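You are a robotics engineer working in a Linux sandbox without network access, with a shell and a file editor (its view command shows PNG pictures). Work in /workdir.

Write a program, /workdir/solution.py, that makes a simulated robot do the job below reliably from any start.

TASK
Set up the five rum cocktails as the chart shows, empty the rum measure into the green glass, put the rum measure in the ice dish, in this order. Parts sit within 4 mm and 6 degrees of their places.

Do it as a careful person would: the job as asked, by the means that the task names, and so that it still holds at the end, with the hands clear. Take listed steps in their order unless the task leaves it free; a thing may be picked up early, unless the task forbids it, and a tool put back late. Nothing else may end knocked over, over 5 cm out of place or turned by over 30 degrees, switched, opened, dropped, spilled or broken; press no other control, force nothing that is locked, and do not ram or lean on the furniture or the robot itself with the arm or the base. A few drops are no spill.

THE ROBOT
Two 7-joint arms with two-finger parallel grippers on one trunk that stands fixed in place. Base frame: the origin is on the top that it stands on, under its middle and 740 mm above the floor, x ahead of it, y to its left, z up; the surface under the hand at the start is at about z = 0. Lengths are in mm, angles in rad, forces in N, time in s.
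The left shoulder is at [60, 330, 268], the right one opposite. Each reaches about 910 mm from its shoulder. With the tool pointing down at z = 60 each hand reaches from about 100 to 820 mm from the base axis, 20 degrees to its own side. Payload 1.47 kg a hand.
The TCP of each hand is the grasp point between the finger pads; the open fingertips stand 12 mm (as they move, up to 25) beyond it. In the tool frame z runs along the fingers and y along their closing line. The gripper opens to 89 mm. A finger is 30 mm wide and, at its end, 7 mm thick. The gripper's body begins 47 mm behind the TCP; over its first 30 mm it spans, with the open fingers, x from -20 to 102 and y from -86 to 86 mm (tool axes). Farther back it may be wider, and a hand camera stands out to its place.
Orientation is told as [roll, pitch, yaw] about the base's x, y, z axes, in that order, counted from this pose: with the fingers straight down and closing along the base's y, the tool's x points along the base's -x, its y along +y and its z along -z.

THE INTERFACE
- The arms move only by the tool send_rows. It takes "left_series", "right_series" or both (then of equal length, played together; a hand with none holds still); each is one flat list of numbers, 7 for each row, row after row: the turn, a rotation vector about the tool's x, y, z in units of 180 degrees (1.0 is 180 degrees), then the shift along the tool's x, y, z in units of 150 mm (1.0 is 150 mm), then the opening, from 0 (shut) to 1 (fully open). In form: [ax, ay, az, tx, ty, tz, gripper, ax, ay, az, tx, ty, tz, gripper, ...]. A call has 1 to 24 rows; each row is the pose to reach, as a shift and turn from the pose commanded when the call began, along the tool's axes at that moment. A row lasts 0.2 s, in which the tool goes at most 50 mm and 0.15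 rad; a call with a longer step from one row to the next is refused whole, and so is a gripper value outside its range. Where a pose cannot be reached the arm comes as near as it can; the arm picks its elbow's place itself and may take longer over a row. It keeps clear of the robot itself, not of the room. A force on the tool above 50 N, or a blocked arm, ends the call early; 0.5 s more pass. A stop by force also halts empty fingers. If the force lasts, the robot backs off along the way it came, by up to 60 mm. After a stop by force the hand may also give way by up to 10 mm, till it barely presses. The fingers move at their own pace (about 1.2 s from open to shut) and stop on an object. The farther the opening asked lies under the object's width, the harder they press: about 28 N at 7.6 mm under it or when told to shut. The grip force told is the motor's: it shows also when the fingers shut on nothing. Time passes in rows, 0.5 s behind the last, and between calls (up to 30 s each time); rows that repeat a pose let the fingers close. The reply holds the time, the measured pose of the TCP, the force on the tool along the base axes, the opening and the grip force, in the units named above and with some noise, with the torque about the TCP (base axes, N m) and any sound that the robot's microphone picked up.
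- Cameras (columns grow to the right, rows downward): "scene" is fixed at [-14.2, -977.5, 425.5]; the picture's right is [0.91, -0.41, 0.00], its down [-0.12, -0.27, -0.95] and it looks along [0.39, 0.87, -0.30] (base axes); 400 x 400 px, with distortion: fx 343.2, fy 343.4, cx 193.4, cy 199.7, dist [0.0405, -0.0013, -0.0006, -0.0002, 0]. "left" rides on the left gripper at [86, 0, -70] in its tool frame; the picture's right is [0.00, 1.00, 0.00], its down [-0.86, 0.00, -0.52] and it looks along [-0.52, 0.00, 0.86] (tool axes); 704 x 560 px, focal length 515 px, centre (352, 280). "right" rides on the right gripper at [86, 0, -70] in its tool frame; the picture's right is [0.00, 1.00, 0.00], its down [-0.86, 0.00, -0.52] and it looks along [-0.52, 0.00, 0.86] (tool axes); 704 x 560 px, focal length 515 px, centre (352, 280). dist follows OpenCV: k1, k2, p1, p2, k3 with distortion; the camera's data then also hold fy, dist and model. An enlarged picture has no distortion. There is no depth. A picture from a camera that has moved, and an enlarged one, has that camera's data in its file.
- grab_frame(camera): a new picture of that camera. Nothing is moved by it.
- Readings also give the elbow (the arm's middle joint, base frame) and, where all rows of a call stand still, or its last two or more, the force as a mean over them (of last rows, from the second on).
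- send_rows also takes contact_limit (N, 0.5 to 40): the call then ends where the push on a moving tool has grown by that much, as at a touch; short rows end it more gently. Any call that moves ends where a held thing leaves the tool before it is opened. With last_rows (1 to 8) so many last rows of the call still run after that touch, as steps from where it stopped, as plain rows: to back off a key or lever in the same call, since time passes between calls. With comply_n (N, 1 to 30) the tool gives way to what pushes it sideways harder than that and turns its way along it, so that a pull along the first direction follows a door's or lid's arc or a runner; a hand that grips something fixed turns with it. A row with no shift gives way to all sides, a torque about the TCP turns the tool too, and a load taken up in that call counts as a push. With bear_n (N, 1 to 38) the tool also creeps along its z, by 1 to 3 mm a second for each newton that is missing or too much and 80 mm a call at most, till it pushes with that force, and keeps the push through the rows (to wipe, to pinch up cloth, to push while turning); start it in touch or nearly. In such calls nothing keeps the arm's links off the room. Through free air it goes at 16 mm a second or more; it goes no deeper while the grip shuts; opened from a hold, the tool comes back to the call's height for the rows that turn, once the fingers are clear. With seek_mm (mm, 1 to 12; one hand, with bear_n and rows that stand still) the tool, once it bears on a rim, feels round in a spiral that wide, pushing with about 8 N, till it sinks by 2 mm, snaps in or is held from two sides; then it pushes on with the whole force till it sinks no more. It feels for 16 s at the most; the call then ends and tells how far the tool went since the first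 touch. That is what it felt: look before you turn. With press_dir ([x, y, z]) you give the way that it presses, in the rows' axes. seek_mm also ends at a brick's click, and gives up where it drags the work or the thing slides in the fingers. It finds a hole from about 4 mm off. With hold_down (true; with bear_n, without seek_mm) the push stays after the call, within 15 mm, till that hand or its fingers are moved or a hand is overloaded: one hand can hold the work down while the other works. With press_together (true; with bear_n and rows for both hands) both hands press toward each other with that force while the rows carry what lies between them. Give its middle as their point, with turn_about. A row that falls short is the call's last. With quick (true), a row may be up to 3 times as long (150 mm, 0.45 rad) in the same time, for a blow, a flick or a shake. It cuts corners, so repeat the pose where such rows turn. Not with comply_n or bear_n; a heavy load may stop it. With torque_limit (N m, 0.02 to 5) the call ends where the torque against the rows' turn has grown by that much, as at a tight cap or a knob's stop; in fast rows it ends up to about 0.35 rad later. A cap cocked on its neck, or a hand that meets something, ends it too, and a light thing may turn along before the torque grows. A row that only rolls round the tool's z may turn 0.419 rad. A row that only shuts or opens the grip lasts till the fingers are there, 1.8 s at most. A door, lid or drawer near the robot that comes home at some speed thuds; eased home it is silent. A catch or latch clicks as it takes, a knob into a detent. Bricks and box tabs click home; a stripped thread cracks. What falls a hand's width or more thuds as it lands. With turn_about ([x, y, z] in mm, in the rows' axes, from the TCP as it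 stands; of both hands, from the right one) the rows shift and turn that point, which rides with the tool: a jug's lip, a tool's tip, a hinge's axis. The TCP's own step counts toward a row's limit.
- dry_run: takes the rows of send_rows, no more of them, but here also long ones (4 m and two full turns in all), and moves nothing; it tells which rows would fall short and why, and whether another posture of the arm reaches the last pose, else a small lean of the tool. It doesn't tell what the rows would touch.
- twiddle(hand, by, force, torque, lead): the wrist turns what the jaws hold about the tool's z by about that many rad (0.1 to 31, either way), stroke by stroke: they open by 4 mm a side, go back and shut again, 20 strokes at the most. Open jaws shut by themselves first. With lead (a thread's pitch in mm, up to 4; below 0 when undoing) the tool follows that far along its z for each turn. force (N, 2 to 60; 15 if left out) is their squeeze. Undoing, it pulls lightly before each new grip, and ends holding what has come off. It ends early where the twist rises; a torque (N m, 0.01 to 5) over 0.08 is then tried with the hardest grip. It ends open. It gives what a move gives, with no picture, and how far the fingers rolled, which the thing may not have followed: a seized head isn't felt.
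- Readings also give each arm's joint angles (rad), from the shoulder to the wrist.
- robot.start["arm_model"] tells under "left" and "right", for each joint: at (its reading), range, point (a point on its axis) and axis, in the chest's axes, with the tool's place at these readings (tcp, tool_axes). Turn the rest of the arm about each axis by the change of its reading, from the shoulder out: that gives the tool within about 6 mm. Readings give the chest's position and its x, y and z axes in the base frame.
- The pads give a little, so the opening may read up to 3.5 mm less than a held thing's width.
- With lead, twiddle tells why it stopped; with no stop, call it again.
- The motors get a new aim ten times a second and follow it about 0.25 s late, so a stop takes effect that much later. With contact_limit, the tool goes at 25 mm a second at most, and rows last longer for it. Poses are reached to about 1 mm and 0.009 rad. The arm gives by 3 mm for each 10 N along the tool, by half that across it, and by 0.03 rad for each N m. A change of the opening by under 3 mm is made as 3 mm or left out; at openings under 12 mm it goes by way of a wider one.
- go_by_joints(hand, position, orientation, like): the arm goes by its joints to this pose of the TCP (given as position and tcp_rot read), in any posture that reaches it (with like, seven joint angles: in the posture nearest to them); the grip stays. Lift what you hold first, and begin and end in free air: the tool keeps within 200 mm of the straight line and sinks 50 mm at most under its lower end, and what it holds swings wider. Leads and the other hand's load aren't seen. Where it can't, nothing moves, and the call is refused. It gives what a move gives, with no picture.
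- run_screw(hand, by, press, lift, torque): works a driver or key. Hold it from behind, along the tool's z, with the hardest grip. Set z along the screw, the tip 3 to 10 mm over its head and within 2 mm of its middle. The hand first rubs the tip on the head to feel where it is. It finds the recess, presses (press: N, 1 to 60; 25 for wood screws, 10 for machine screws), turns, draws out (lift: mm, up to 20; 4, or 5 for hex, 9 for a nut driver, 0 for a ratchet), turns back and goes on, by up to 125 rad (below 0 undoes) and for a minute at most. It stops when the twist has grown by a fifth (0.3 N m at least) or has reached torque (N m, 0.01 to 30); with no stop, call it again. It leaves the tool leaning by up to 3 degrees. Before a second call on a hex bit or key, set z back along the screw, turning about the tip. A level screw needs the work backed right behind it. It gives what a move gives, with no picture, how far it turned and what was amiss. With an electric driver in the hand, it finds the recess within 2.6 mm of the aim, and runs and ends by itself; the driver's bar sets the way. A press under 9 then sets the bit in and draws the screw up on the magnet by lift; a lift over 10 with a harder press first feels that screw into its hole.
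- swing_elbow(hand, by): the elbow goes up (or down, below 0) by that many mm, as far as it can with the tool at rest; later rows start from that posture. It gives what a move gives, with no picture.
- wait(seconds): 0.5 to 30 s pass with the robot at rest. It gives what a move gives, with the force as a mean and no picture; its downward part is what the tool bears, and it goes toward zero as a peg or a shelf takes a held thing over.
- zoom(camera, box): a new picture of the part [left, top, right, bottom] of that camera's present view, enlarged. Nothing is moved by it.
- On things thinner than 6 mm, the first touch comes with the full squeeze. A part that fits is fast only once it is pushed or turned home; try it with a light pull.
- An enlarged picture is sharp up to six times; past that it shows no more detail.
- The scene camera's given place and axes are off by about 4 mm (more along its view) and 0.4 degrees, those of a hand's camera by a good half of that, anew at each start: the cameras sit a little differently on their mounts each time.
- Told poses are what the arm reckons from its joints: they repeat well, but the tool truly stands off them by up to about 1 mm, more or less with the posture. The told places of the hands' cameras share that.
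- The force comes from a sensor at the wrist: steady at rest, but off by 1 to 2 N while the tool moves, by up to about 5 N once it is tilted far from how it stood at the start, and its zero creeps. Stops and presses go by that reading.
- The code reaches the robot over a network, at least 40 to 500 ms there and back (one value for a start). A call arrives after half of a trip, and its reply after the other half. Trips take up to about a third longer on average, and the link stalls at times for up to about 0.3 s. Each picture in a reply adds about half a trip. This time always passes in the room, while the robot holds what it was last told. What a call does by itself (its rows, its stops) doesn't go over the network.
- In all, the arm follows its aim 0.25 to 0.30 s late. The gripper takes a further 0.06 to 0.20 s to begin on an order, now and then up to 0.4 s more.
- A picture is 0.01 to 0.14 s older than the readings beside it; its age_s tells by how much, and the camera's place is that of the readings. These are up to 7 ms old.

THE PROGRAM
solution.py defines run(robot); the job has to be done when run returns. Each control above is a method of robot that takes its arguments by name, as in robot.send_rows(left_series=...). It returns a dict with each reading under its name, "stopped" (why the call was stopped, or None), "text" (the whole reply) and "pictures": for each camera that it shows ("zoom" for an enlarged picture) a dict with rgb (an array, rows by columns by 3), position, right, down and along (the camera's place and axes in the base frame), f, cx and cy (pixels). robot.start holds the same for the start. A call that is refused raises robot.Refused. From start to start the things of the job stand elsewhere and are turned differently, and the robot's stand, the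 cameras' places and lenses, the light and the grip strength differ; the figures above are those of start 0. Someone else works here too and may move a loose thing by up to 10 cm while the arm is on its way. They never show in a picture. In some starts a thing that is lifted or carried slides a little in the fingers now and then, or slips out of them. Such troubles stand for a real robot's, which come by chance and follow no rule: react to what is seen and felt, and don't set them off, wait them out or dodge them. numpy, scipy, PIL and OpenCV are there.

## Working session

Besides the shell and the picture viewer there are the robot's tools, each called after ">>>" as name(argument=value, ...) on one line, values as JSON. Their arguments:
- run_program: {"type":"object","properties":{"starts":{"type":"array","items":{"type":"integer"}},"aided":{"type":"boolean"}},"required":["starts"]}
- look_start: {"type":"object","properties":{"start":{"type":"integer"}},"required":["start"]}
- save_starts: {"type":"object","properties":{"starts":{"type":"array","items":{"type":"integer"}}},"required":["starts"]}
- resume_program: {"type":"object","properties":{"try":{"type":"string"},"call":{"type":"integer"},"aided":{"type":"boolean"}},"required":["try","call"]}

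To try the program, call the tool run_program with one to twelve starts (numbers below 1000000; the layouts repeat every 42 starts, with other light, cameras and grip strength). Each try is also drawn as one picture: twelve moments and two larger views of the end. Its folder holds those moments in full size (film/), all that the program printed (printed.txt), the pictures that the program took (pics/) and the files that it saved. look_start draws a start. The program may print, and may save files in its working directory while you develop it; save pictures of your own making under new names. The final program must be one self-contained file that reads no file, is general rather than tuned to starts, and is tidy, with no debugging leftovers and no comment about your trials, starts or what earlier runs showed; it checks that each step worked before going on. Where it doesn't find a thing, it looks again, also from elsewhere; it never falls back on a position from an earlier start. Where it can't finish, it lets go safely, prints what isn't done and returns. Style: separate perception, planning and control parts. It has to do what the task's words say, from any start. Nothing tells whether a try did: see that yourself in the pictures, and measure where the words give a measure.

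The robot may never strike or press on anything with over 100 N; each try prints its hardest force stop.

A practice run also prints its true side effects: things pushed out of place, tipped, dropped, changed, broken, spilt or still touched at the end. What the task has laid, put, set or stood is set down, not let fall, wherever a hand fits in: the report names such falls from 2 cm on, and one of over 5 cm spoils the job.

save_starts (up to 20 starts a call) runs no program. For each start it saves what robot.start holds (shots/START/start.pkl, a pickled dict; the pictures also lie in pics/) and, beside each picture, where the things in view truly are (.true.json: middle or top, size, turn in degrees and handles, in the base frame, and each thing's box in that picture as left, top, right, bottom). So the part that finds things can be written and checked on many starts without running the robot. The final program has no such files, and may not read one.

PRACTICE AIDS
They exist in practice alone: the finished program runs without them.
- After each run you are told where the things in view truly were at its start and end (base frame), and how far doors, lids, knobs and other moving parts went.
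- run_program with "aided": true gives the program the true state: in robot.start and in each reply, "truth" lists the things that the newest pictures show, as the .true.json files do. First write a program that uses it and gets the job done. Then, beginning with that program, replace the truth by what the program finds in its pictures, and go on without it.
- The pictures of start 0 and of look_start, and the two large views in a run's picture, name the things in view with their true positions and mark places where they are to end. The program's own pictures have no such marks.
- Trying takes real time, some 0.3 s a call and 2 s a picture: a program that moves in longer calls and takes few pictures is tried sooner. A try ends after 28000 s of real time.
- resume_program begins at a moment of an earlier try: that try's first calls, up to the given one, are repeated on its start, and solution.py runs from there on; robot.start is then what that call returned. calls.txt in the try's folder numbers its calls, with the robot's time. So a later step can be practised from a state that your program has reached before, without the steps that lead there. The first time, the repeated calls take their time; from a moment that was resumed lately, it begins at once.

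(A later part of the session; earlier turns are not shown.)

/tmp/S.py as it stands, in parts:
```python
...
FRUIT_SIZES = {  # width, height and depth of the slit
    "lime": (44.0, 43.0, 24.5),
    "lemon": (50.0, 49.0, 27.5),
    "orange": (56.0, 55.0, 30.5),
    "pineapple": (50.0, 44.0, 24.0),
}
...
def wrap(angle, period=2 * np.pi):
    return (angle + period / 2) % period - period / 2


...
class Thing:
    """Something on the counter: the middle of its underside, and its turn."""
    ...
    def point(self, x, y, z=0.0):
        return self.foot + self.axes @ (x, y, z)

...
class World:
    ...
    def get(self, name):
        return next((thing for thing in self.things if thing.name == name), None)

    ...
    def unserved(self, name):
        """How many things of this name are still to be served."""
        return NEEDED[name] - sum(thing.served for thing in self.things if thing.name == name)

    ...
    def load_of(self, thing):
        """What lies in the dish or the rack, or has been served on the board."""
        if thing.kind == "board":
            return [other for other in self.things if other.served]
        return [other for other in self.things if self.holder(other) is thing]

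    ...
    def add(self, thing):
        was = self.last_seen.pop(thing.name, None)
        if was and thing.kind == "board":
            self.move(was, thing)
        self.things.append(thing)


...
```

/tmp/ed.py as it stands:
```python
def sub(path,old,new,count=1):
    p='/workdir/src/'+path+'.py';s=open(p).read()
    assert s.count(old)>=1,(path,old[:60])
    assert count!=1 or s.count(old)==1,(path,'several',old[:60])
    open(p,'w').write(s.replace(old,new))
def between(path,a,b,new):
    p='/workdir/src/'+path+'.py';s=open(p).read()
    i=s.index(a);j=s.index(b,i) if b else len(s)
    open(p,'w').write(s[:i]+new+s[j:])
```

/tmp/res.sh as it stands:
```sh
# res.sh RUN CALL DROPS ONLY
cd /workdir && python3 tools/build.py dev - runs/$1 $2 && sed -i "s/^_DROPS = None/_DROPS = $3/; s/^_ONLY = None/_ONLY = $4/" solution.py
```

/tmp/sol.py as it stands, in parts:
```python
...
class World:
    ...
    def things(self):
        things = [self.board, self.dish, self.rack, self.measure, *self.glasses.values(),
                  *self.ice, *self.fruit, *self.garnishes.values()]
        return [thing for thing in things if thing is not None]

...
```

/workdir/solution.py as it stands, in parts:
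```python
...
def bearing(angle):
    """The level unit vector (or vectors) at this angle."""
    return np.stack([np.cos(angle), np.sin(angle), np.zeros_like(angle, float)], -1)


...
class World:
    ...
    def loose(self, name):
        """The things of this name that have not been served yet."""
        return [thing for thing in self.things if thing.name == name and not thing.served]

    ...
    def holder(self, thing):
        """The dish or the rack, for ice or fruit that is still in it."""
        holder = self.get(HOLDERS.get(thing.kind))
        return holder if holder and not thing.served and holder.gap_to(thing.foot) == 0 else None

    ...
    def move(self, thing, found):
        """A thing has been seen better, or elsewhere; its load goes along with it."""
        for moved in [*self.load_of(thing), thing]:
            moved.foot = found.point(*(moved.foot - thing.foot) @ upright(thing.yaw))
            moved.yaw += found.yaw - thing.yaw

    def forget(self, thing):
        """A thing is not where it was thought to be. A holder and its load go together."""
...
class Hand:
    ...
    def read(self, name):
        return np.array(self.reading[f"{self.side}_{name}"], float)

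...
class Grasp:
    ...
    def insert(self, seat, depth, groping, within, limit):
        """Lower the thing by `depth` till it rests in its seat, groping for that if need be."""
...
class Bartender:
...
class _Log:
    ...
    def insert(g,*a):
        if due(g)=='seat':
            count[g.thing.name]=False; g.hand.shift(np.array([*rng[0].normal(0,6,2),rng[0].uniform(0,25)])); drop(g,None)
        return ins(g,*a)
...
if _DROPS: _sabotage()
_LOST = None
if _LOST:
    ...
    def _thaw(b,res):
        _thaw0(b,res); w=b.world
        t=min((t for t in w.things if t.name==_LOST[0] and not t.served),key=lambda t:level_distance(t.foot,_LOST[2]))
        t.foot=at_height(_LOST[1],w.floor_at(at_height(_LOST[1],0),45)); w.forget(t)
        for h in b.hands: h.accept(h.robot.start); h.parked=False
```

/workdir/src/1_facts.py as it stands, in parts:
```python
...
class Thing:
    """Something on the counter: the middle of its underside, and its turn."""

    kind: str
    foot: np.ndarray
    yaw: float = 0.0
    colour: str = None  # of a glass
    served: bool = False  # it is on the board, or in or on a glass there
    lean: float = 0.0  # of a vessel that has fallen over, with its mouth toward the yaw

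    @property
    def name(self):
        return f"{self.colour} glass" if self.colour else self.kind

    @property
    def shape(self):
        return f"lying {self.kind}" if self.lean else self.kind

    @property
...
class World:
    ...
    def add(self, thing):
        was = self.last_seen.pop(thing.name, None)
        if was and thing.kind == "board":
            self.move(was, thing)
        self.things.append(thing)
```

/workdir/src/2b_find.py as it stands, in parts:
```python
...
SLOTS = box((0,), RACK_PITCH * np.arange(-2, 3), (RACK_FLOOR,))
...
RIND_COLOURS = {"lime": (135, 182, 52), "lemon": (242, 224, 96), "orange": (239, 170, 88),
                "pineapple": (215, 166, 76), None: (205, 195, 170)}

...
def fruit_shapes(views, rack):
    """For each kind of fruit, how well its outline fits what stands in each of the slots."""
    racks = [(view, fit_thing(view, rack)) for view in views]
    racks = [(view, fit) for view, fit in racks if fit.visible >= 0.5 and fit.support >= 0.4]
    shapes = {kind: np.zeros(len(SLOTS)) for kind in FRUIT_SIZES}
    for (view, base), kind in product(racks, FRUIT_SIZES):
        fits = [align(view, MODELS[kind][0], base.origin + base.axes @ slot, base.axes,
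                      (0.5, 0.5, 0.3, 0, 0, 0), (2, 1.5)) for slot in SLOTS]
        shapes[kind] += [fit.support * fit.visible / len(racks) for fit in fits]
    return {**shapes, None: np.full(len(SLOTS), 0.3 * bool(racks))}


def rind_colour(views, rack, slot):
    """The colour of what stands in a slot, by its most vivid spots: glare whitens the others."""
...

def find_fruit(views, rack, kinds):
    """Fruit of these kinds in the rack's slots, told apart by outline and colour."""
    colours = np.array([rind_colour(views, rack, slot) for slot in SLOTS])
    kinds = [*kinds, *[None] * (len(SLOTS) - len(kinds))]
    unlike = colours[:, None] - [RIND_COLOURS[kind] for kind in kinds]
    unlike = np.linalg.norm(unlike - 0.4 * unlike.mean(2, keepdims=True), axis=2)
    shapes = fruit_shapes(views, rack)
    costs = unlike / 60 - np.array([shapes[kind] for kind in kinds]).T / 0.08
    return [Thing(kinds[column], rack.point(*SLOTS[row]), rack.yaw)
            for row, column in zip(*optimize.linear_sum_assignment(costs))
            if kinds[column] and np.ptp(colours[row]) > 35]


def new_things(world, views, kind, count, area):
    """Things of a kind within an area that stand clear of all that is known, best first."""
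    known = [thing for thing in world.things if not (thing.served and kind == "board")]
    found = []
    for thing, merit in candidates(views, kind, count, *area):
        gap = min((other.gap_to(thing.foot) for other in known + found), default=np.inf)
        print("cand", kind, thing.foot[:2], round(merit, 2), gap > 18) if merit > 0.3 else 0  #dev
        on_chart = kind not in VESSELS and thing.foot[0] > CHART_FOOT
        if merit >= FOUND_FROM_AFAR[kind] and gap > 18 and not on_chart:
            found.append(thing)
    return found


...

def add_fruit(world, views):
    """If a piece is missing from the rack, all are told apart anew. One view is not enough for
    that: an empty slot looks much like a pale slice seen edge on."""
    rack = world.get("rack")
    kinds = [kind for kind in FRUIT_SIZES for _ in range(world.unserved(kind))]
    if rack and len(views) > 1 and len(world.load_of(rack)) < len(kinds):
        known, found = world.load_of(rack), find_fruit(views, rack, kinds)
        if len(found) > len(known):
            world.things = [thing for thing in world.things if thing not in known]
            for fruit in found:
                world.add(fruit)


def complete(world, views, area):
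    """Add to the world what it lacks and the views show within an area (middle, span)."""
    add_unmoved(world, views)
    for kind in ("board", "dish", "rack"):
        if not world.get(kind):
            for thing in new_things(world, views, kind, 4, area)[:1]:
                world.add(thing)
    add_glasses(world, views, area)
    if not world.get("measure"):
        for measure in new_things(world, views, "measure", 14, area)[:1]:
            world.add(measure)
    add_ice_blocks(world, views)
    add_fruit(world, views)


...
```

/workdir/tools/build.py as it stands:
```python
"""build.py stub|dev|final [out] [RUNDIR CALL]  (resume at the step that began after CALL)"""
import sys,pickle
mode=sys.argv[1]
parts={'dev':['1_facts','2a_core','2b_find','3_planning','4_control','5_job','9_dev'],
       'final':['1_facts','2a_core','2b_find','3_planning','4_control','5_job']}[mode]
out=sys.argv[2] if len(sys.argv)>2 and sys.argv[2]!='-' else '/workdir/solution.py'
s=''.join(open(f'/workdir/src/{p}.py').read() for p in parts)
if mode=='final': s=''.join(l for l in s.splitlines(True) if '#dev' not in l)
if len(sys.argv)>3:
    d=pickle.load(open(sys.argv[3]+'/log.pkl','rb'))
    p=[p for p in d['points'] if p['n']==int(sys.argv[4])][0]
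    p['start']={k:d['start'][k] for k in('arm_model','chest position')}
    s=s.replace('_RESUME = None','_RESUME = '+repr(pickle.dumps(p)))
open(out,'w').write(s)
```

```bash
cd /workdir; python3 - <<'E'
import sys;sys.path.insert(0,'/tmp')
from ed import *
between('9_dev',"        t=min((t for t in w.things if t.name==_LOST[0]","        for h in b.hands: h.accept","""        for name,by in _LOST:
            t=w.loose(name)[0]; t=w.holder(t) or t
            w.move(t,replace(t,foot=t.foot+by)); w.forget(t)
""")
E
bash /tmp/res.sh 052_start28 372 None "None"; sed -i "s/^_LOST = None/_LOST = [('board',(3,-90,0)),('lemon',(40,-60,0))]/" solution.py; grep -n "^_LOST" solution.py
```

```text
2321:_LOST = [('board',(3,-90,0)),('lemon',(40,-60,0))]
```

>>> resume_program(try="052_start28", call=372, aided=true)

```text
start 28: the program ran to its end; ended at 892 s after 184 calls; force stops 0; side effects: none; picture: runs/053_start28/film.png
truly, at the start (base frame, mm): tasting board middle [276.0, 8.0, 11.0], turned -88.0 degrees; green glass middle [436.0, -73.0, 41.0], turned -125.0 degrees; ice block middle [279.0, 363.0, 20.0], turned -25.0 degrees; lime wheel middle [256.0, -311.0, 27.0], turned -100.0 degrees; blue glass middle [500.0, 429.0, 41.0], turned 23.0 degrees; ice block middle [336.0, 346.0, 20.0], turned -18.0 degrees; lime wheel middle [190.0, -298.0, 27.0], turned -100.0 degrees; orange glass middle [437.0, 27.0, 41.0], turned -8.0 degrees; ice block middle [296.0, 420.0, 20.0], turned -11.0 degrees; orange wheel middle [323.0, -323.0, 33.0], turned -100.0 degrees; yellow glass middle [416.0, -186.0, 41.0], turned -169.0 degrees; pineapple wedge middle [223.0, -305.0, 27.0], turned -100.0 degrees; red glass middle [421.0, 132.0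, 41.0], turned -66.0 degrees; lemon wheel middle [290.0, -317.0, 30.0], turned -100.0 degrees; rum measure middle [419.0, 260.0, 28.0], turned -91.0 degrees; dish top [316.0, 383.0, 4.0], turned -16.0 degrees
truly, at the end (base frame, mm): tasting board middle [276.0, 8.0, 11.0], turned -88.0 degrees; green glass middle [281.0, 192.0, 54.0], turned -95.0 degrees; ice block middle [286.0, 9.0, 43.0], turned 54.0 degrees; lime wheel middle [296.0, 169.0, 92.0], turned -58.0 degrees; blue glass middle [284.0, 101.0, 54.0], turned 173.0 degrees; lime wheel middle [299.0, 78.0, 92.0], turned -58.0 degrees; orange glass middle [288.0, 9.0, 54.0], turned 97.0 degrees; ice block middle [285.0, 101.0, 43.0], turned -63.0 degrees; orange wheel middle [302.0, -13.0, 92.0], turned -58.0 degrees; yellow glass middle [290.0, -84.0, 54.0], turned -169.0 degrees; pineapple wedge middle [305.0, -108.0, 93.0], turned -58.0 degrees; red glass middle [294.0, -176.0, 54.0], turned -82.0 degrees; lemon wheel middle [308.0, -199.0, 92.0], turned -58.0 degrees; rum measure middle [316.0, 384.0, 32.0], turned -59.0 degrees; dish top [316.0, 383.0, 4.0], turned -16.0 degrees
[397] Trouble: the pineapple is not where it was.
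[556] All done.
```

```bash
cd /workdir; cut -c1-190 runs/053_start28/log.txt | grep -v ELBOW | head -52
```

```text
[372] == garnish yellow
[378] unmoved rack [-11.37   0.3    0.  ] 0.29
[378] cand board [275.63   8.36] 0.64 True
[378] cand board [278.82 -83.61] 0.51 False
[378] cand board [275.17  21.73] 0.49 False
[378] cand board [ 281.99 -175.64] 0.44 False
[378]   ice peaks [0.0, 0.0, 0.0, 0.0]
[378] found dish 316 383 74; measure 420 261 0; board 276 8 272
[385] unmoved rack [-24.67   2.52   0.  ] 0.26
[385] cand rack [ 256.64 -309.7 ] 0.77 True
[385] cand rack [ 277.78 -313.6 ] 0.59 False
[385] cand rack [ 268.09 -311.72] 0.55 False
[385] cand rack [ 242.09 -307.21] 0.53 False
[385]   ice peaks [0.0, 0.0, 0.0, 0.0]
[385] found dish 316 383 74; measure 420 261 0; board 276 8 272; rack 257 -310 80; lemon 290 -316 80; pineapple 257 -310 80
[391] plan left 0.0 2.14
[395]   loc rack [ 1.74 -1.48 -0.63] 0.4 s0.81 m0.62 v1.00
[395]   loc pineapple [-0.28 -2.11  0.08] 0.0 s0.62 m0.63 v1.00
[397]   loc pineapple [ 0.51 -1.5  -0.03] 0.0 s0.40 m0.63 v1.00
[397] Trouble: the pineapple is not where it was.
[399] DRY (row 6: the arm is stretched; short by 7.0 mm and 0.0 rad; no clear po
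[400] DRY (row 3: the arm is stretched; short by 21.0 mm and 0.017 rad; no clear
[401] DRY (row 3: the arm is stretched; short by 21.0 mm and 0.017 rad; no clear
[409] unmoved rack [-2.16  0.14  0.  ] 0.95
[409]   ice peaks [0.0, 0.0, 0.0, 0.0]
[409] found dish 316 383 74; measure 420 261 0; board 276 8 272; rack 256 -311 80
[412]   ice peaks [0.0, 0.0, 0.0, 0.0]
[412] found dish 316 383 74; measure 420 261 0; board 276 8 272; rack 256 -311 80
[420]   ice peaks [0.0, 0.0, 0.0, 0.0]
[420] found dish 316 383 74; measure 420 261 0; board 276 8 272; rack 256 -311 80; lemon 290 -317 80; pineapple 223 -305 80
[426] plan left 0.0 1.87
[430]   loc rack [ 2.26  0.53 -1.13] 0.4 s0.79 m0.63 v1.00
[430]   loc pineapple [ 0.64 -0.24 -0.11] 0.0 s0.47 m0.43 v1.00
[432]   loc pineapple [-0.71  0.18 -0.02] 0.0 s0.73 m0.40 v1.00
[441]   loc yellow glass [ 2.34 -0.57  0.61] 0.0 s0.79 m0.31 v0.70
[443]   loc yellow glass [-0.17 -0.13  0.73] 0.0 s0.69 m0.11 v0.56
[448]   insert [0. 0. 0.] [ 0.29 -0.44  0.2 ] [ 0.3 -0.5  0.1]
[451]   loc pineapple [-0.48  0.49 -0.03] 0.0 s0.74 m0.39 v1.00
[451] == garnish red
[454] plan left 0.0 2.09
[458]   loc rack [ 0.11 -0.5  -0.83] -0.1 s0.85 m0.55 v1.00
[458]   loc lemon [-0.24  0.18  0.1 ] 0.0 s0.75 m0.35 v1.00
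[460]   loc lemon [0.31 0.45 0.38] 0.0 s0.82 m0.36 v1.00
[469]   loc red glass [ 2.3  -0.46  0.33] 0.0 s0.86 m0.33 v0.70
[471]   loc red glass [-0.11 -0.36  0.63] 0.0 s0.84 m0.11 v0.58
[476]   insert [0. 0. 0.] [ 0.19 -0.03  0.1 ] [ 0.7 -0.2  1.2]
[479]   loc lemon [0.13 0.1  1.04] 0.0 s0.79 m0.43 v1.00
[479] == add_rum
[483] plan left 0.95 1.79
[488]   loc measure [-1.06 -0.4   0.42] 0.0 s0.85 m0.26 v1.00
[490]   loc measure [-0.1   0.62  0.78] 0.0 s0.72 m0.26 v0.95
[499]   held [0.39 0.   2.18] -0.0 s0.60
```

```bash
cd /workdir; python3 - <<'E'
import sys;sys.path.insert(0,'/tmp')
from ed import *
sub('1_facts','''    lean: float = 0.0  # of a vessel that has fallen over, with its mouth toward the yaw
''','''    lean: float = 0.0  # of a vessel that has fallen over, with its mouth toward the yaw
    slot: int = None  # of fruit: where in the rack it stands, or stood
''')
sub('1_facts','''            self.move(was, thing)
        self.things.append(thing)
''','''            self.move(was, thing)
        if was and thing.kind == "rack":  # its two ends look alike
            thing.yaw = was.yaw + wrap(thing.yaw - was.yaw, np.pi)
        self.things.append(thing)
''')
between('2b_find','def find_fruit(','def new_things','''def find_fruit(views, rack, slots, kinds):
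    """Fruit of these kinds in these slots of the rack, told apart by outline and colour."""
    colours = np.array([rind_colour(views, rack, slot) for slot in SLOTS[slots]])
    unlike = colours[:, None] - [RIND_COLOURS[kind] for kind in kinds]
    unlike = np.linalg.norm(unlike - 0.4 * unlike.mean(2, keepdims=True), axis=2)
    shapes = fruit_shapes(views, rack)
    costs = unlike / 60 - np.array([shapes[kind][slots] for kind in kinds]).T / 0.08
    return [Thing(kinds[column], rack.point(*SLOTS[slots[row]]), rack.yaw, slot=slots[row])
            for row, column in zip(*optimize.linear_sum_assignment(costs))
            if np.ptp(colours[row]) > 35]


''')
sub('2b_find','''    return {**shapes, None: np.full(len(SLOTS), 0.3 * bool(racks))}
''','''    return shapes
''')
sub('2b_find','''"pineapple": (215, 166, 76), None: (205, 195, 170)}''','''"pineapple": (215, 166, 76)}''')
between('2b_find','def add_fruit(','def complete','''def add_fruit(world, views):
    """If a piece is missing from the rack, all that are left are told apart anew. One view is
    not enough for that: it may show them edge on."""
    rack, emptied = world.get("rack"), [thing.slot for thing in world.things if thing.served]
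    slots = [slot for slot in range(len(SLOTS)) if slot not in emptied]
    kinds = [kind for kind in FRUIT_SIZES for _ in range(world.unserved(kind))]
    if rack and len(views) > 1 and len(world.load_of(rack)) < len(kinds):
        known, found = world.load_of(rack), find_fruit(views, rack, slots, kinds)
        if len(found) > len(known):
            world.things = [thing for thing in world.things if thing not in known]
            for fruit in found:
                world.add(fruit)


''')
E
grep -n "last_seen" src/*.py | cut -c1-150
```

```text
src/1_facts.py:210:        self.last_seen = {}  # things that have gone missing, by name
src/1_facts.py:228:                if name in self.last_seen or (self.unserved(name) and not self.loose(name))]
src/1_facts.py:270:                self.last_seen[gone.name] = gone
src/1_facts.py:271:        self.last_seen[thing.name] = thing
src/1_facts.py:274:        was = self.last_seen.pop(thing.name, None)
src/2b_find.py:301:    for was in list(world.last_seen.values()):
src/2b_find.py:471:    was, views = world.last_seen.get(name), [without_known(world, view) for view in views]
src/5_job.py:75:        was = world.last_seen.get(first) or world.get(HOLDERS.get(first))
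src/9_dev.py:36:    return dict(things=[_dc.asdict(t) for t in b.world.things],last={k:_dc.asdict(t) for k,t in b.world.last_seen.items()},poured=b.wo
src/9_dev.py:39:    b.world.things=[Thing(**t) for t in res['things']]; b.world.last_seen={k:Thing(**t) for k,t in res['last'].items()}; b.world.measu
```

```bash
cd /workdir; python3 - <<'E'
import sys;sys.path.insert(0,'/tmp')
from ed import *
between('9_dev',"_LOST = None",None,"""_LOST = None
if _LOST:
    _att=Bartender.attempt
    def _lose(self,step,*a):
        w=self.world; rng=np.random.default_rng(int(abs(self.hands[0].robot.start['left_position'][0])*10))
        for name,key in _LOST:
            when=rng.choice(key[1:]); by=rng.uniform(40,100)*bearing(rng.uniform(0,7))
            if (step.__name__,*a[:1])==(key[0],when):
                t=w.get(name); w.move(t,replace(t,foot=t.foot+by)); w.forget(t); print('LOSE',name,by)
        return _att(self,step,*a)
    Bartender.attempt=_lose
""")
E
python3 tools/build.py dev; sed -i "s/^_LOST = None/_LOST = [('board',('add_ice','green','orange')),('rack',('garnish','blue','orange','yellow','red')),('dish',('add_ice','blue','orange')),('board',('garnish','orange','red'))]/" solution.py; python3 -c "import ast;ast.parse(open('solution.py').read())"
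```

```text
(no output)
```

>>> run_program(starts=[320,321,322,323,324,325,326,327], aided=true)

```text
start 320: the program ran to its end; ended at 1092 s after 648 calls; force stops 0; side effects: none; picture: runs/054_start320/film.png
truly, at the start (base frame, mm): tasting board middle [313.0, 122.0, 11.0], turned -90.0 degrees; green glass middle [437.0, 17.0, 41.0], turned -96.0 degrees; ice block middle [385.0, 613.0, 20.0], turned 141.0 degrees; lime wheel middle [364.0, -263.0, 27.0], turned -113.0 degrees; blue glass middle [466.0, 345.0, 41.0], turned 97.0 degrees; ice block middle [334.0, 644.0, 20.0], turned 148.0 degrees; lime wheel middle [302.0, -237.0, 27.0], turned -113.0 degrees; orange glass middle [472.0, 123.0, 41.0], turned -22.0 degrees; ice block middle [355.0, 561.0, 20.0], turned 155.0 degrees; orange wheel middle [427.0, -289.0, 33.0], turned -113.0 degrees; yellow glass middle [433.0, -91.0, 41.0], turned -121.0 degrees; pineapple wedge middle [333.0, -250.0, 27.0], turned -113.0 degrees; red glass middle [477.0, 232.0, 41.0], turned 67.0 degrees; lemon wheel middle [396.0, -276.0, 30.0], turned -113.0 degrees; rum measure middle [321.0, 439.0, 28.0], turned -150.0 degrees; dish top [344.0, 602.0, 4.0], turned 150.0 degrees
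truly, at the end (base frame, mm): tasting board middle [313.0, 122.0, 11.0], turned -90.0 degrees; green glass middle [324.0, 306.0, 54.0], turned -122.0 degrees; ice block middle [324.0, 121.0, 43.0], turned -39.0 degrees; lime wheel middle [337.0, 191.0, 92.0], turned -60.0 degrees; blue glass middle [324.0, 215.0, 54.0], turned 22.0 degrees; lime wheel middle [337.0, 282.0, 92.0], turned -60.0 degrees; orange glass middle [325.0, 122.0, 54.0], turned -142.0 degrees; ice block middle [325.0, 214.0, 43.0], turned 25.0 degrees; orange wheel middle [338.0, 100.0, 92.0], turned -60.0 degrees; yellow glass middle [326.0, 30.0, 54.0], turned -106.0 degrees; pineapple wedge middle [339.0, 7.0, 93.0], turned -60.0 degrees; red glass middle [326.0, -63.0, 54.0], turned 170.0 degrees; lemon wheel middle [340.0, -85.0, 92.0], turned -60.0 degrees; rum measure middle [344.0, 602.0, 32.0], turned -120.0 degrees; dish top [344.0, 602.0, 4.0], turned 150.0 degrees; ice dish middle [344.0, 602.0, 7.0], turned 150.0 degrees
[75] Trouble: the green glass is not where it was.
[260] STOP stopped in row 10 (left hand): the held thing left the tool; the commanded pose is now the measured one
[260] Trouble: stopped in row 10 (left hand): the held thing left the tool; the commanded pose is now the measured one.
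[648] All done.

start 321: the program ran to its end; ended at 850 s after 562 calls; force stops 0; side effects: none; picture: runs/054_start321/film.png
truly, at the start (base frame, mm): tasting board middle [258.0, -209.0, 11.0], turned -93.0 degrees; green glass middle [388.0, -259.0, 41.0], turned 154.0 degrees; lime wheel middle [380.0, -525.0, 27.0], turned -82.0 degrees; blue glass middle [412.0, 188.0, 41.0], turned 161.0 degrees; lime wheel middle [313.0, -534.0, 27.0], turned -82.0 degrees; orange glass middle [529.0, -177.0, 41.0], turned 6.0 degrees; orange wheel middle [448.0, -516.0, 33.0], turned -82.0 degrees; yellow glass middle [388.0, -407.0, 41.0], turned -119.0 degrees; pineapple wedge middle [347.0, -529.0, 27.0], turned -82.0 degrees; red glass middle [440.0, -133.0, 41.0], turned 163.0 degrees; lemon wheel middle [414.0, -520.0, 30.0], turned -82.0 degrees; rum measure middle [438.0, 279.0, 28.0], turned -100.0 degrees; leaflet middle [599.0, -452.0, 133.0], turned -86.0 degrees; garnish rack middle [380.0, -525.0, 9.0], turned -82.0 degrees; recipe chart middle [641.0, 112.0, 133.0], turned -92.0 degrees
truly, at the end (base frame, mm): tasting board middle [258.0, -209.0, 11.0], turned -93.0 degrees; green glass middle [280.0, -25.0, 54.0], turned -162.0 degrees; lime wheel middle [293.0, -49.0, 92.0], turned 117.0 degrees; blue glass middle [275.0, -117.0, 54.0], turned 145.0 degrees; lime wheel middle [287.0, -141.0, 92.0], turned 117.0 degrees; orange glass middle [272.0, -208.0, 54.0], turned -128.0 degrees; orange wheel middle [285.0, -232.0, 92.0], turned -63.0 degrees; yellow glass middle [266.0, -301.0, 54.0], turned -43.0 degrees; red glass middle [260.0, -392.0, 54.0], turned 88.0 degrees; lemon wheel middle [273.0, -416.0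, 92.0], turned -63.0 degrees; rum measure middle [181.0, 180.0, 32.0], turned 94.0 degrees; garnish rack middle [380.0, -525.0, 9.0], turned -82.0 degrees
[562] All done.

start 322: the program ran to its end; ended at 856 s after 547 calls; force stops 0; side effects: none; picture: runs/054_start322/film.png
truly, at the start (base frame, mm): tasting board middle [276.0, 8.0, 11.0], turned -88.0 degrees; green glass middle [436.0, -73.0, 41.0], turned -125.0 degrees; ice block middle [279.0, 363.0, 20.0], turned -25.0 degrees; lime wheel middle [256.0, -311.0, 27.0], turned -100.0 degrees; blue glass middle [500.0, 429.0, 41.0], turned 23.0 degrees; ice block middle [336.0, 346.0, 20.0], turned -18.0 degrees; lime wheel middle [190.0, -298.0, 27.0], turned -100.0 degrees; orange glass middle [437.0, 27.0, 41.0], turned -8.0 degrees; ice block middle [296.0, 420.0, 20.0], turned -11.0 degrees; orange wheel middle [323.0, -323.0, 33.0], turned -100.0 degrees; yellow glass middle [416.0, -186.0, 41.0], turned -169.0 degrees; pineapple wedge middle [223.0, -305.0, 27.0], turned -100.0 degrees; red glass middle [421.0, 132.0, 41.0], turned -66.0 degrees; lemon wheel middle [290.0, -317.0, 30.0], turned -100.0 degrees; rum measure middle [419.0, 260.0, 28.0], turned -91.0 degrees; dish top [316.0, 383.0, 4.0], turned -16.0 degrees
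truly, at the end (base frame, mm): tasting board middle [276.0, 8.0, 11.0], turned -88.0 degrees; green glass middle [281.0, 193.0, 54.0], turned -95.0 degrees; lime wheel middle [295.0, 169.0, 92.0], turned -58.0 degrees; blue glass middle [284.0, 100.0, 54.0], turned 177.0 degrees; lime wheel middle [299.0, 78.0, 92.0], turned -58.0 degrees; orange glass middle [288.0, 9.0, 54.0], turned 96.0 degrees; orange wheel middle [303.0, -13.0, 92.0], turned -58.0 degrees; red glass middle [294.0, -176.0, 54.0], turned -82.0 degrees; lemon wheel middle [308.0, -199.0, 92.0], turned -58.0 degrees; rum measure middle [316.0, 383.0, 32.0], turned -61.0 degrees; dish top [316.0, 383.0, 4.0], turned -16.0 degrees
[163] Trouble: the red glass is not where it was.
[355] Trouble: the lime is not where it was.
[547] All done.

start 323: the program ran to its end; ended at 1024 s after 546 calls; force stops 0; side effects: none; picture: runs/054_start323/film.png
truly, at the start (base frame, mm): tasting board middle [325.0, 235.0, 11.0], turned -86.0 degrees; ice block middle [371.0, 613.0, 20.0], turned -179.0 degrees; lime wheel middle [348.0, -68.0, 27.0], turned -87.0 degrees; blue glass middle [456.0, 409.0, 41.0], turned 84.0 degrees; ice block middle [312.0, 603.0, 20.0], turned -172.0 degrees; lime wheel middle [280.0, -72.0, 27.0], turned -87.0 degrees; orange glass middle [479.0, 221.0, 41.0], turned 24.0 degrees; ice block middle [381.0, 554.0, 20.0], turned -165.0 degrees; orange wheel middle [416.0, -65.0, 33.0], turned -87.0 degrees; yellow glass middle [184.0, 30.0, 41.0], turned -114.0 degrees; pineapple wedge middle [314.0, -70.0, 27.0], turned -87.0 degrees; red glass middle [484.0, 322.0, 41.0], turned 162.0 degrees; lemon wheel middle [382.0, -67.0, 30.0],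 turned -87.0 degrees; rum measure middle [129.0, 579.0, 28.0], turned -148.0 degrees; dish top [347.0, 579.0, 4.0], turned -170.0 degrees; recipe chart middle [644.0, 467.0, 133.0], turned -90.0 degrees
truly, at the end (base frame, mm): tasting board middle [325.0, 235.0, 11.0], turned -86.0 degrees; green glass middle [324.0, 419.0, 54.0], turned -60.0 degrees; blue glass middle [330.0, 328.0, 54.0], turned -90.0 degrees; orange glass middle [337.0, 235.0, 54.0], turned 174.0 degrees; orange wheel middle [351.0, 213.0, 92.0], turned -56.0 degrees; yellow glass middle [343.0, 144.0, 54.0], turned -73.0 degrees; pineapple wedge middle [358.0, 122.0, 93.0], turned -56.0 degrees; red glass middle [349.0, 52.0, 54.0], turned -93.0 degrees; lemon wheel middle [364.0, 30.0, 92.0], turned -56.0 degrees; rum measure middle [347.0, 578.0, 32.0], turned 5.0 degrees; dish top [347.0, 579.0, 4.0], turned -170.0 degrees; ice dish middle [347.0, 579.0, 7.0], turned -170.0 degrees
[233] STOP stopped in row 9 (left hand): the held thing left the tool; the commanded pose is now the measured one
[233] Trouble: stopped in row 9 (left hand): the held thing left the tool; the commanded pose is now the measured one.
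[546] All done.

start 324: the program ran to its end; ended at 947 s after 611 calls; force stops 0; side effects: none; picture: runs/054_start324/film.png
truly, at the start (base frame, mm): tasting board middle [224.0, 100.0, 11.0], turned 90.0 degrees; green glass middle [350.0, -73.0, 41.0], turned 80.0 degrees; ice block middle [216.0, 480.0, 20.0], turned -173.0 degrees; lime wheel middle [402.0, -215.0, 27.0], turned -94.0 degrees; blue glass middle [488.0, 293.0, 41.0], turned 16.0 degrees; ice block middle [158.0, 464.0, 20.0], turned -166.0 degrees; lime wheel middle [334.0, -210.0, 27.0], turned -94.0 degrees; orange glass middle [415.0, 60.0, 41.0], turned -155.0 degrees; ice block middle [232.0, 422.0, 20.0], turned -159.0 degrees; orange wheel middle [470.0, -220.0, 33.0], turned -94.0 degrees; yellow glass middle [473.0, -67.0, 41.0], turned 61.0 degrees; pineapple wedge middle [368.0, -212.0, 27.0], turned -94.0 degrees; red glass middle [352.0, 317.0, 41.0], turned 43.0 degrees; lemon wheel middle [436.0, -217.0, 30.0], turned -94.0 degrees; rum measure middle [423.0, 463.0, 28.0], turned -116.0 degrees; dish top [195.0, 443.0, 4.0], turned -164.0 degrees
truly, at the end (base frame, mm): tasting board middle [224.0, 100.0, 11.0], turned 90.0 degrees; orange glass middle [213.0, 100.0, 54.0], turned -122.0 degrees; yellow glass middle [211.0, 193.0, 54.0], turned -43.0 degrees; pineapple wedge middle [198.0, 216.0, 93.0], turned 120.0 degrees; red glass middle [211.0, 285.0, 54.0], turned 72.0 degrees; lemon wheel middle [197.0, 308.0, 92.0], turned 120.0 degrees; rum measure middle [195.0, 443.0, 32.0], turned 177.0 degrees; dish top [195.0, 443.0, 4.0], turned -164.0 degrees; ice dish middle [195.0, 443.0, 7.0], turned -164.0 degrees
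[73] Trouble: the blue glass is not where it was.
[611] All done.

start 325: the program ran to its end; ended at 862 s after 554 calls; force stops 0; side effects: none; picture: runs/054_start325/film.png
truly, at the start (base frame, mm): tasting board middle [184.0, -36.0, 11.0], turned 90.0 degrees; green glass middle [400.0, -236.0, 41.0], turned 38.0 degrees; ice block middle [223.0, 334.0, 20.0], turned 29.0 degrees; lime wheel middle [316.0, -443.0, 27.0], turned -124.0 degrees; blue glass middle [426.0, 72.0, 41.0], turned -130.0 degrees; ice block middle [270.0, 371.0, 20.0], turned 36.0 degrees; lime wheel middle [259.0, -405.0, 27.0], turned -124.0 degrees; orange glass middle [475.0, -66.0, 41.0], turned -98.0 degrees; orange wheel middle [372.0, -481.0, 33.0], turned -124.0 degrees; yellow glass middle [478.0, -354.0, 41.0], turned 70.0 degrees; pineapple wedge middle [287.0, -424.0, 27.0], turned -124.0 degrees; red glass middle [307.0, -32.0, 41.0], turned 19.0 degrees; lemon wheel middle [344.0, -462.0, 30.0], turned -124.0 degrees; rum measure middle [300.0, 64.0, 28.0], turned 165.0 degrees; recipe chart middle [645.0, 141.0, 133.0], turned -89.0 degrees
truly, at the end (base frame, mm): tasting board middle [184.0, -36.0, 11.0], turned 90.0 degrees; green glass middle [173.0, -221.0, 54.0], turned 7.0 degrees; lime wheel middle [159.0, -197.0, 92.0], turned -60.0 degrees; blue glass middle [173.0, -129.0, 54.0], turned -160.0 degrees; lime wheel middle [160.0, -105.0, 92.0], turned -59.0 degrees; orange glass middle [172.0, -37.0, 54.0], turned 7.0 degrees; orange wheel middle [159.0, -13.0, 92.0], turned -59.0 degrees; yellow glass middle [171.0, 55.0, 54.0], turned -65.0 degrees; red glass middle [171.0, 148.0, 54.0], turned 49.0 degrees; rum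 measure middle [228.0, 376.0, 32.0], turned 14.0 degrees; garnish rack middle [316.0, -443.0, 9.0], turned -124.0 degrees
[394] Trouble: the orange is not where it was.
[554] All done.

start 326: the program ran to its end; ended at 859 s after 561 calls; force stops 0; side effects: none; picture: runs/054_start326/film.png
truly, at the start (base frame, mm): tasting board middle [225.0, -43.0, 11.0], turned -93.0 degrees; green glass middle [380.0, -128.0, 41.0], turned -106.0 degrees; ice block middle [246.0, 394.0, 20.0], turned -108.0 degrees; lime wheel middle [313.0, -354.0, 27.0], turned -95.0 degrees; blue glass middle [426.0, 184.0, 41.0], turned 87.0 degrees; ice block middle [236.0, 335.0, 20.0], turned -101.0 degrees; lime wheel middle [245.0, -348.0, 27.0], turned -95.0 degrees; orange glass middle [402.0, -31.0, 41.0], turned 13.0 degrees; ice block middle [305.0, 385.0, 20.0], turned -94.0 degrees; orange wheel middle [381.0, -361.0, 33.0], turned -95.0 degrees; yellow glass middle [353.0, -462.0, 41.0], turned 102.0 degrees; pineapple wedge middle [279.0, -351.0, 27.0], turned -95.0 degrees; red glass middle [386.0, 99.0, 41.0], turned 74.0 degrees; lemon wheel middle [347.0, -358.0, 30.0], turned -95.0 degrees; rum measure middle [457.0, 307.0, 28.0], turned -118.0 degrees; dish top [271.0, 360.0, 4.0], turned -99.0 degrees
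truly, at the end (base frame, mm): tasting board middle [225.0, -43.0, 11.0], turned -93.0 degrees; green glass middle [248.0, 140.0, 54.0], turned -60.0 degrees; ice block middle [242.0, 47.0, 43.0], turned -158.0 degrees; lime wheel middle [261.0, 117.0, 92.0], turned 117.0 degrees; blue glass middle [242.0, 49.0, 54.0], turned 87.0 degrees; ice block middle [235.0, -44.0, 43.0], turned -132.0 degrees; lime wheel middle [254.0, 25.0, 92.0], turned -63.0 degrees; orange glass middle [236.0, -44.0, 54.0], turned 29.0 degrees; orange wheel middle [248.0, -67.0, 92.0], turned 116.0 degrees; yellow glass middle [232.0, -135.0, 54.0], turned 178.0 degrees; pineapple wedge middle [244.0, -159.0, 93.0], turned 117.0 degrees; red glass middle [227.0, -227.0, 54.0], turned 14.0 degrees; lemon wheel middle [239.0, -251.0, 92.0], turned -63.0 degrees; rum measure middle [271.0, 361.0, 32.0], turned 17.0 degrees
[560] All done.

start 327: the program ran to its end; ended at 889 s after 564 calls; force stops 0; side effects: none; picture: runs/054_start327/film.png
truly, at the start (base frame, mm): tasting board middle [219.0, -199.0, 11.0], turned -90.0 degrees; green glass middle [373.0, -215.0, 41.0], turned 41.0 degrees; ice block middle [210.0, 140.0, 20.0], turned 54.0 degrees; lime wheel middle [398.0, -442.0, 27.0], turned -129.0 degrees; blue glass middle [445.0, -6.0, 41.0], turned 178.0 degrees; ice block middle [237.0, 193.0, 20.0], turned 61.0 degrees; lime wheel middle [346.0, -399.0, 27.0], turned -129.0 degrees; orange glass middle [474.0, -98.0, 41.0], turned -47.0 degrees; ice block middle [156.0, 167.0, 20.0], turned 68.0 degrees; orange wheel middle [451.0, -485.0, 33.0], turned -129.0 degrees; yellow glass middle [369.0, -614.0, 41.0], turned -2.0 degrees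; pineapple wedge middle [372.0, -420.0, 27.0], turned -129.0 degrees; red glass middle [341.0, -110.0, 41.0], turned -113.0 degrees; lemon wheel middle [424.0, -463.0, 30.0], turned -129.0 degrees; rum measure middle [506.0, 116.0, 28.0], turned 43.0 degrees; dish top [197.0, 180.0, 4.0], turned 63.0 degrees
truly, at the end (base frame, mm): tasting board middle [219.0, -199.0, 11.0], turned -90.0 degrees; green glass middle [229.0, -15.0, 54.0], turned 86.0 degrees; ice block middle [232.0, -200.0, 43.0], turned 51.0 degrees; lime wheel middle [244.0, -38.0, 92.0], turned -60.0 degrees; blue glass middle [230.0, -107.0, 54.0], turned 148.0 degrees; lime wheel middle [243.0, -130.0, 92.0], turned -60.0 degrees; orange glass middle [231.0, -199.0, 54.0], turned -77.0 degrees; ice block middle [231.0, -106.0, 43.0], turned 25.0 degrees; orange wheel middle [244.0, -221.0, 92.0], turned -59.0 degrees; yellow glass middle [229.0, -290.0, 54.0], turned 29.0 degrees; pineapple wedge middle [243.0, -313.0, 93.0], turned 120.0 degrees; red glass middle [231.0, -383.0, 54.0], turned -173.0 degrees; lemon wheel middle [245.0, -406.0, 92.0], turned 121.0 degrees; rum measure middle [197.0, 181.0, 32.0], turned -122.0 degrees; dish top [197.0, 180.0, 4.0], turned 63.0 degrees
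[141] Trouble: the yellow glass is not where it was.
[357] Trouble: the lime is not where it was.
[379] Trouble: the lime is not where it was.
[564] All done.
```

```bash
cd /workdir; python3 tools/judge.py runs/054_start*; for s in 322 325 327; do echo "--- $s"; grep -n -B7 -A9 -E "Trouble: the (lime|orange) is" runs/054_start$s/log.txt | grep -v -E "ELBOW|ice peaks|cand" | cut -d- -f2- | cut -c1-210 | head -34; done
```

```text
054_start320   1/1.0/43   0/1.4/43   1/1.4/43  0/0.8  0/0.8  0/2.0  0/1.1  0/1.8
054_start321   0/2.0/43   0/1.0/43   0/2.2/43  0/0.7  0/0.7  0/0.7  0/1.6  0/0.7
054_start322   1/1.0/43   0/2.2/43   2/1.0/43  0/0.9  0/1.4  0/1.4  0/1.4  0/0.7
054_start323   2/1.0/43   0/1.0/43   2/1.0/43  0/0.9  0/0.4  0/1.6  0/0.9  0/0.9
054_start324  -1/2.0/43   3/1.0/43   1/2.8/43  0/1.1  0/1.1  0/1.1  0/1.1  0/0.9
054_start325   0/1.0/43   1/2.2/43   0/2.2/43  0/0.3  1/0.8  1/0.8  1/0.8  1/0.9
054_start326   0/1.4/43   0/2.0/43   1/1.0/43  0/1.6  0/0.7 -1/1.6  0/0.7  0/0.7
054_start327   0/1.0/43   0/1.4/43   1/1.4/43  0/1.5  0/1.1  1/2.0  0/0.9  1/0.9
--- 322
[343] found measure 421 260 0; board 276 6 272; dish 316 384 74; rack 236 -305 80; lime 303 -317 80; pineapple 269 -311 80; lemon 202 -299 80; orange 169 -293 80
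[349] plan left 0.25 1.88
[353]   loc rack [-2.33 -2.09 -0.29] 0.4 s0.64 m0.50 v1.00
[353]   loc lime [3.02 2.97 0.06] 0.0 s0.52 m0.53 v1.00
[355]   loc lime [-0.31 -2.31  0.01] 0.0 s0.36 m0.51 v1.00
151:[355] Trouble: the lime is not where it was.
[357] DRY (row 9: the arm is stretched; short by 13.0 mm and 0.017 rad; no clear
[358] DRY (row 15: the arm is stretched; short by 6.0 mm and 0.052 rad; no clear
[359] DRY (row 15: the arm is stretched; short by 6.0 mm and 0.052 rad; no clear
[366] unmoved rack [23.62 -1.26  0.  ] 0.9
[366] found measure 421 260 0; board 276 6 272; dish 316 384 74; rack 257 -309 80
[369] found measure 421 260 0; board 276 6 272; dish 316 384 74; rack 257 -309 80
--- 325
[385] unmoved rack [-27.88 -30.07   0.  ] 0.53
[385] found measure 299 62 0; dish 229 376 39; board 184 -37 90; rack 333 -456 56; pineapple 389 -494 56; orange 361 -475 56; lemon 305 -436 56
[388] plan right 0.0 2.19
[392]   loc rack [-2.2   2.7  -0.37] -0.1 s0.59 m0.36 v1.00
[392]   loc orange [ 3.6  -0.04  0.  ] 0.0 s0.33 m0.46 v1.00
[394]   loc orange [ 3.47  1.23 -0.09] 0.0 s0.23 m0.44 v1.00
157:[394] Trouble: the orange is not where it was.
[399] unmoved rack [-15.1   10.06   0.  ] 0.96
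[399] found measure 299 62 0; dish 229 376 39; board 184 -37 90; rack 316 -443 56
[403] found measure 299 62 0; dish 229 376 39; board 184 -37 90; rack 316 -443 56
--- 327
[348] found measure 506 117 0; board 219 -198 270; dish 198 180 63; rack 356 -405 50; lime 408 -449 50; lemon 382 -427 50; pineapple 329 -384 50; orange 303 -362 50
[350] plan right 0.0 2.02
[355]   loc rack [-2.4   1.1  -0.41] -0.1 s0.50 m0.51 v1.00
[355]   loc lime [-0.19  0.97  0.01] 0.0 s0.55 m0.46 v1.00
[357]   loc lime [ 1.9   2.15 -0.06] 0.0 s0.30 m0.51 v1.00
154:[357] Trouble: the lime is not where it was.
[361] unmoved rack [ 26.01 -21.13   0.  ] 0.59
[361] found measure 506 117 0; board 219 -198 270; dish 198 180 63; rack 379 -425 50
[364] found measure 506 117 0; board 219 -198 270; dish 198 180 63; rack 379 -425 50
[371] found measure 506 117 0; board 219 -198 270; dish 198 180 63; rack 379 -425 50; orange 431 -469 50; lemon 405 -447 50; lime 353 -404 50; pineapple 327 -382 50
[373] plan right 0.0 2.01
[377]   loc rack [-2.02  1.86 -0.66] 0.1 s0.58 m0.35 v1.00
[377]   loc lime [ 2.56 -1.26  0.02] 0.0 s0.49 m0.52 v1.00
[379]   loc lime [-1.24  0.11 -0.05] 0.0 s0.32 m0.59 v1.00
167:[379] Trouble: the lime is not where it was.
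[385] unmoved rack [ 21.06 -19.13   0.  ] 0.79
[385] found measure 506 117 0; board 219 -198 270; dish 198 180 63; rack 398 -443 50
[388] found measure 506 117 0; board 219 -198 270; dish 198 180 63; rack 398 -443 50
[395] found measure 506 117 0; board 219 -198 270; dish 198 180 63; rack 398 -443 50; orange 451 -486 50; lemon 424 -464 50; pineapple 372 -421 50; lime 346 -399 50
```

```bash
cd /workdir; for s in 320 323; do echo "--- $s"; grep -B5 -A22 -E "STOP" runs/054_start$s/log.txt | grep -v -E "ELBOW|ice peaks|cand|DRY" | cut -c1-170 | head -24; done
```

```text
--- 320
[243] == add_ice green
[246] plan left 0.0 2.26
[250]   loc dish [-1.5   2.32 -1.87] -0.1 s0.90 m0.05 v0.96
[250]   loc ice [ 0.41 -0.03 -0.05] 4.7 s0.46 m0.60 v1.00
[252]   loc ice [-0.72 -0.61 -0.68] -2.1 s0.53 m0.60 v1.00
[260] STOP stopped in row 10 (left hand): the held thing left the tool; the commanded pose is now the measured one
[260] SOUND heard thud
[260] Trouble: stopped in row 10 (left hand): the held thing left the tool; the commanded pose is now the measured one.
[265] found board 314 122 -90; dish 344 603 60; rack 364 -262 67; measure 322 437 0; ice 334 645 54; ice 354 563 66; orange 427 -288 67; lemon 396 -275 67; lime 364 -262 
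[272] found board 314 122 -90; dish 344 603 60; rack 364 -262 67; measure 322 437 0; ice 334 645 54; ice 354 563 66; orange 427 -288 67; lemon 396 -275 67; lime 364 -262 
[272]   stray [([394.0, 487.0, 0.0], 0.25), ([396.0, 486.0, 0.0], 0.24), ([575.0, 390.0, 0.0], 0.15), ([578.0, 335.0, 0.0], 0.1)]
[275]   loc ice [ 0.42 -0.79 -0.  ] -5.6 s0.07 m0.07 v1.00
[280]   loc ice [-0.8  -1.34 -0.1 ] 0.6 s0.55 m0.64 v1.00
[282] plan left 0.0 2.25
[286]   loc dish [-0.4   0.15  0.54] -0.0 s0.93 m0.07 v1.00
[286]   loc ice [ 0.7  -0.95 -0.07] 5.6 s0.49 m0.58 v1.00
[288]   loc ice [-0.59 -0.85 -0.41] -2.0 s0.51 m0.57 v1.00
[296]   loc green glass [-1.15  0.27  0.37] 0.0 s0.87 m0.29 v0.70
[298]   loc green glass [0.13 0.03 0.57] 0.0 s0.83 m0.35 v0.64
[303]   loc ice [ 2.05 -0.24  0.09] 3.7 s0.41 m0.67 v1.00
[307]   loc ice [-1.68 -0.49  0.09] -4.5 s0.58 m0.63 v1.00
[307] == add_ice blue
[309] plan left -0.25 2.2
[314]   loc dish [0.76 0.85 0.63] 0.1 s0.92 m0.06 v0.43
--- 323
[217] found rack 347 -69 93; measure 130 579 0; orange 415 -66 93; lemon 381 -67 93; lime 347 -69 93; pineapple 313 -71 93; lime 279 -73 93; board 325 235 274; dish 348 5
[219] plan left 0.0 2.21
[223]   loc dish [-1.01  0.01  0.78] 0.1 s0.93 m0.03 v1.00
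[223]   loc ice [-0.68 -0.23 -0.1 ] -1.4 s0.52 m0.47 v1.00
[225]   loc ice [ 0.01 -0.64 -0.97] 1.5 s0.55 m0.50 v1.00
[233] STOP stopped in row 9 (left hand): the held thing left the tool; the commanded pose is now the measured one
[233] Trouble: stopped in row 9 (left hand): the held thing left the tool; the commanded pose is now the measured one.
[239] found rack 347 -69 93; measure 130 579 0; orange 415 -66 93; lemon 381 -67 93; lime 347 -69 93; pineapple 313 -71 93; lime 279 -73 93; board 325 235 274; dish 347 5
[246] found rack 347 -69 93; measure 130 579 0; orange 415 -66 93; lemon 381 -67 93; lime 347 -69 93; pineapple 313 -71 93; lime 279 -73 93; board 325 235 274; dish 347 5
[246]   stray [([567.0, 398.0, 0.0], 0.11), ([518.0, 149.0, 0.0], 0.09), ([566.0, 447.0, 0.0], 0.08), ([563.0, 393.0, 0.0], 0.08)]
[249]   loc ice [ 0.2  -0.19 -0.04] 22.3 s0.65 m0.66 v1.00
[252]   loc ice [-0.06 -0.   -0.04] -0.2 s0.66 m0.68 v1.00
[252]   TURN 6.088868469598904
[253] plan left 0.0 2.22
[258]   loc blue glass [-0.32 -0.04  0.7 ] 0.0 s0.76 m0.65 v1.00
[260]   loc blue glass [-0.24  0.3   0.35] 0.0 s0.89 m0.70 v1.00
[270]   loc ice [-0.19 -0.28 -0.04] -0.9 s0.66 m0.67 v1.00
[270] == add_ice orange
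[272] plan left -0.25 2.2
[276]   loc dish [0.33 0.05 0.34] 0.0 s0.96 m0.07 v0.46
[276]   loc ice [0.09 1.38 0.07] -1.6 s0.60 m0.61 v1.00
[278]   loc ice [-0.65  0.28 -0.5 ] -0.2 s0.54 m0.46 v1.00
[286]   loc orange glass [-0.54 -0.11  0.64] 0.0 s0.74 m0.35 v0.86
[288]   loc orange glass [ 0.25 -0.05  0.18] 0.0 s0.71 m0.18 v0.73
```

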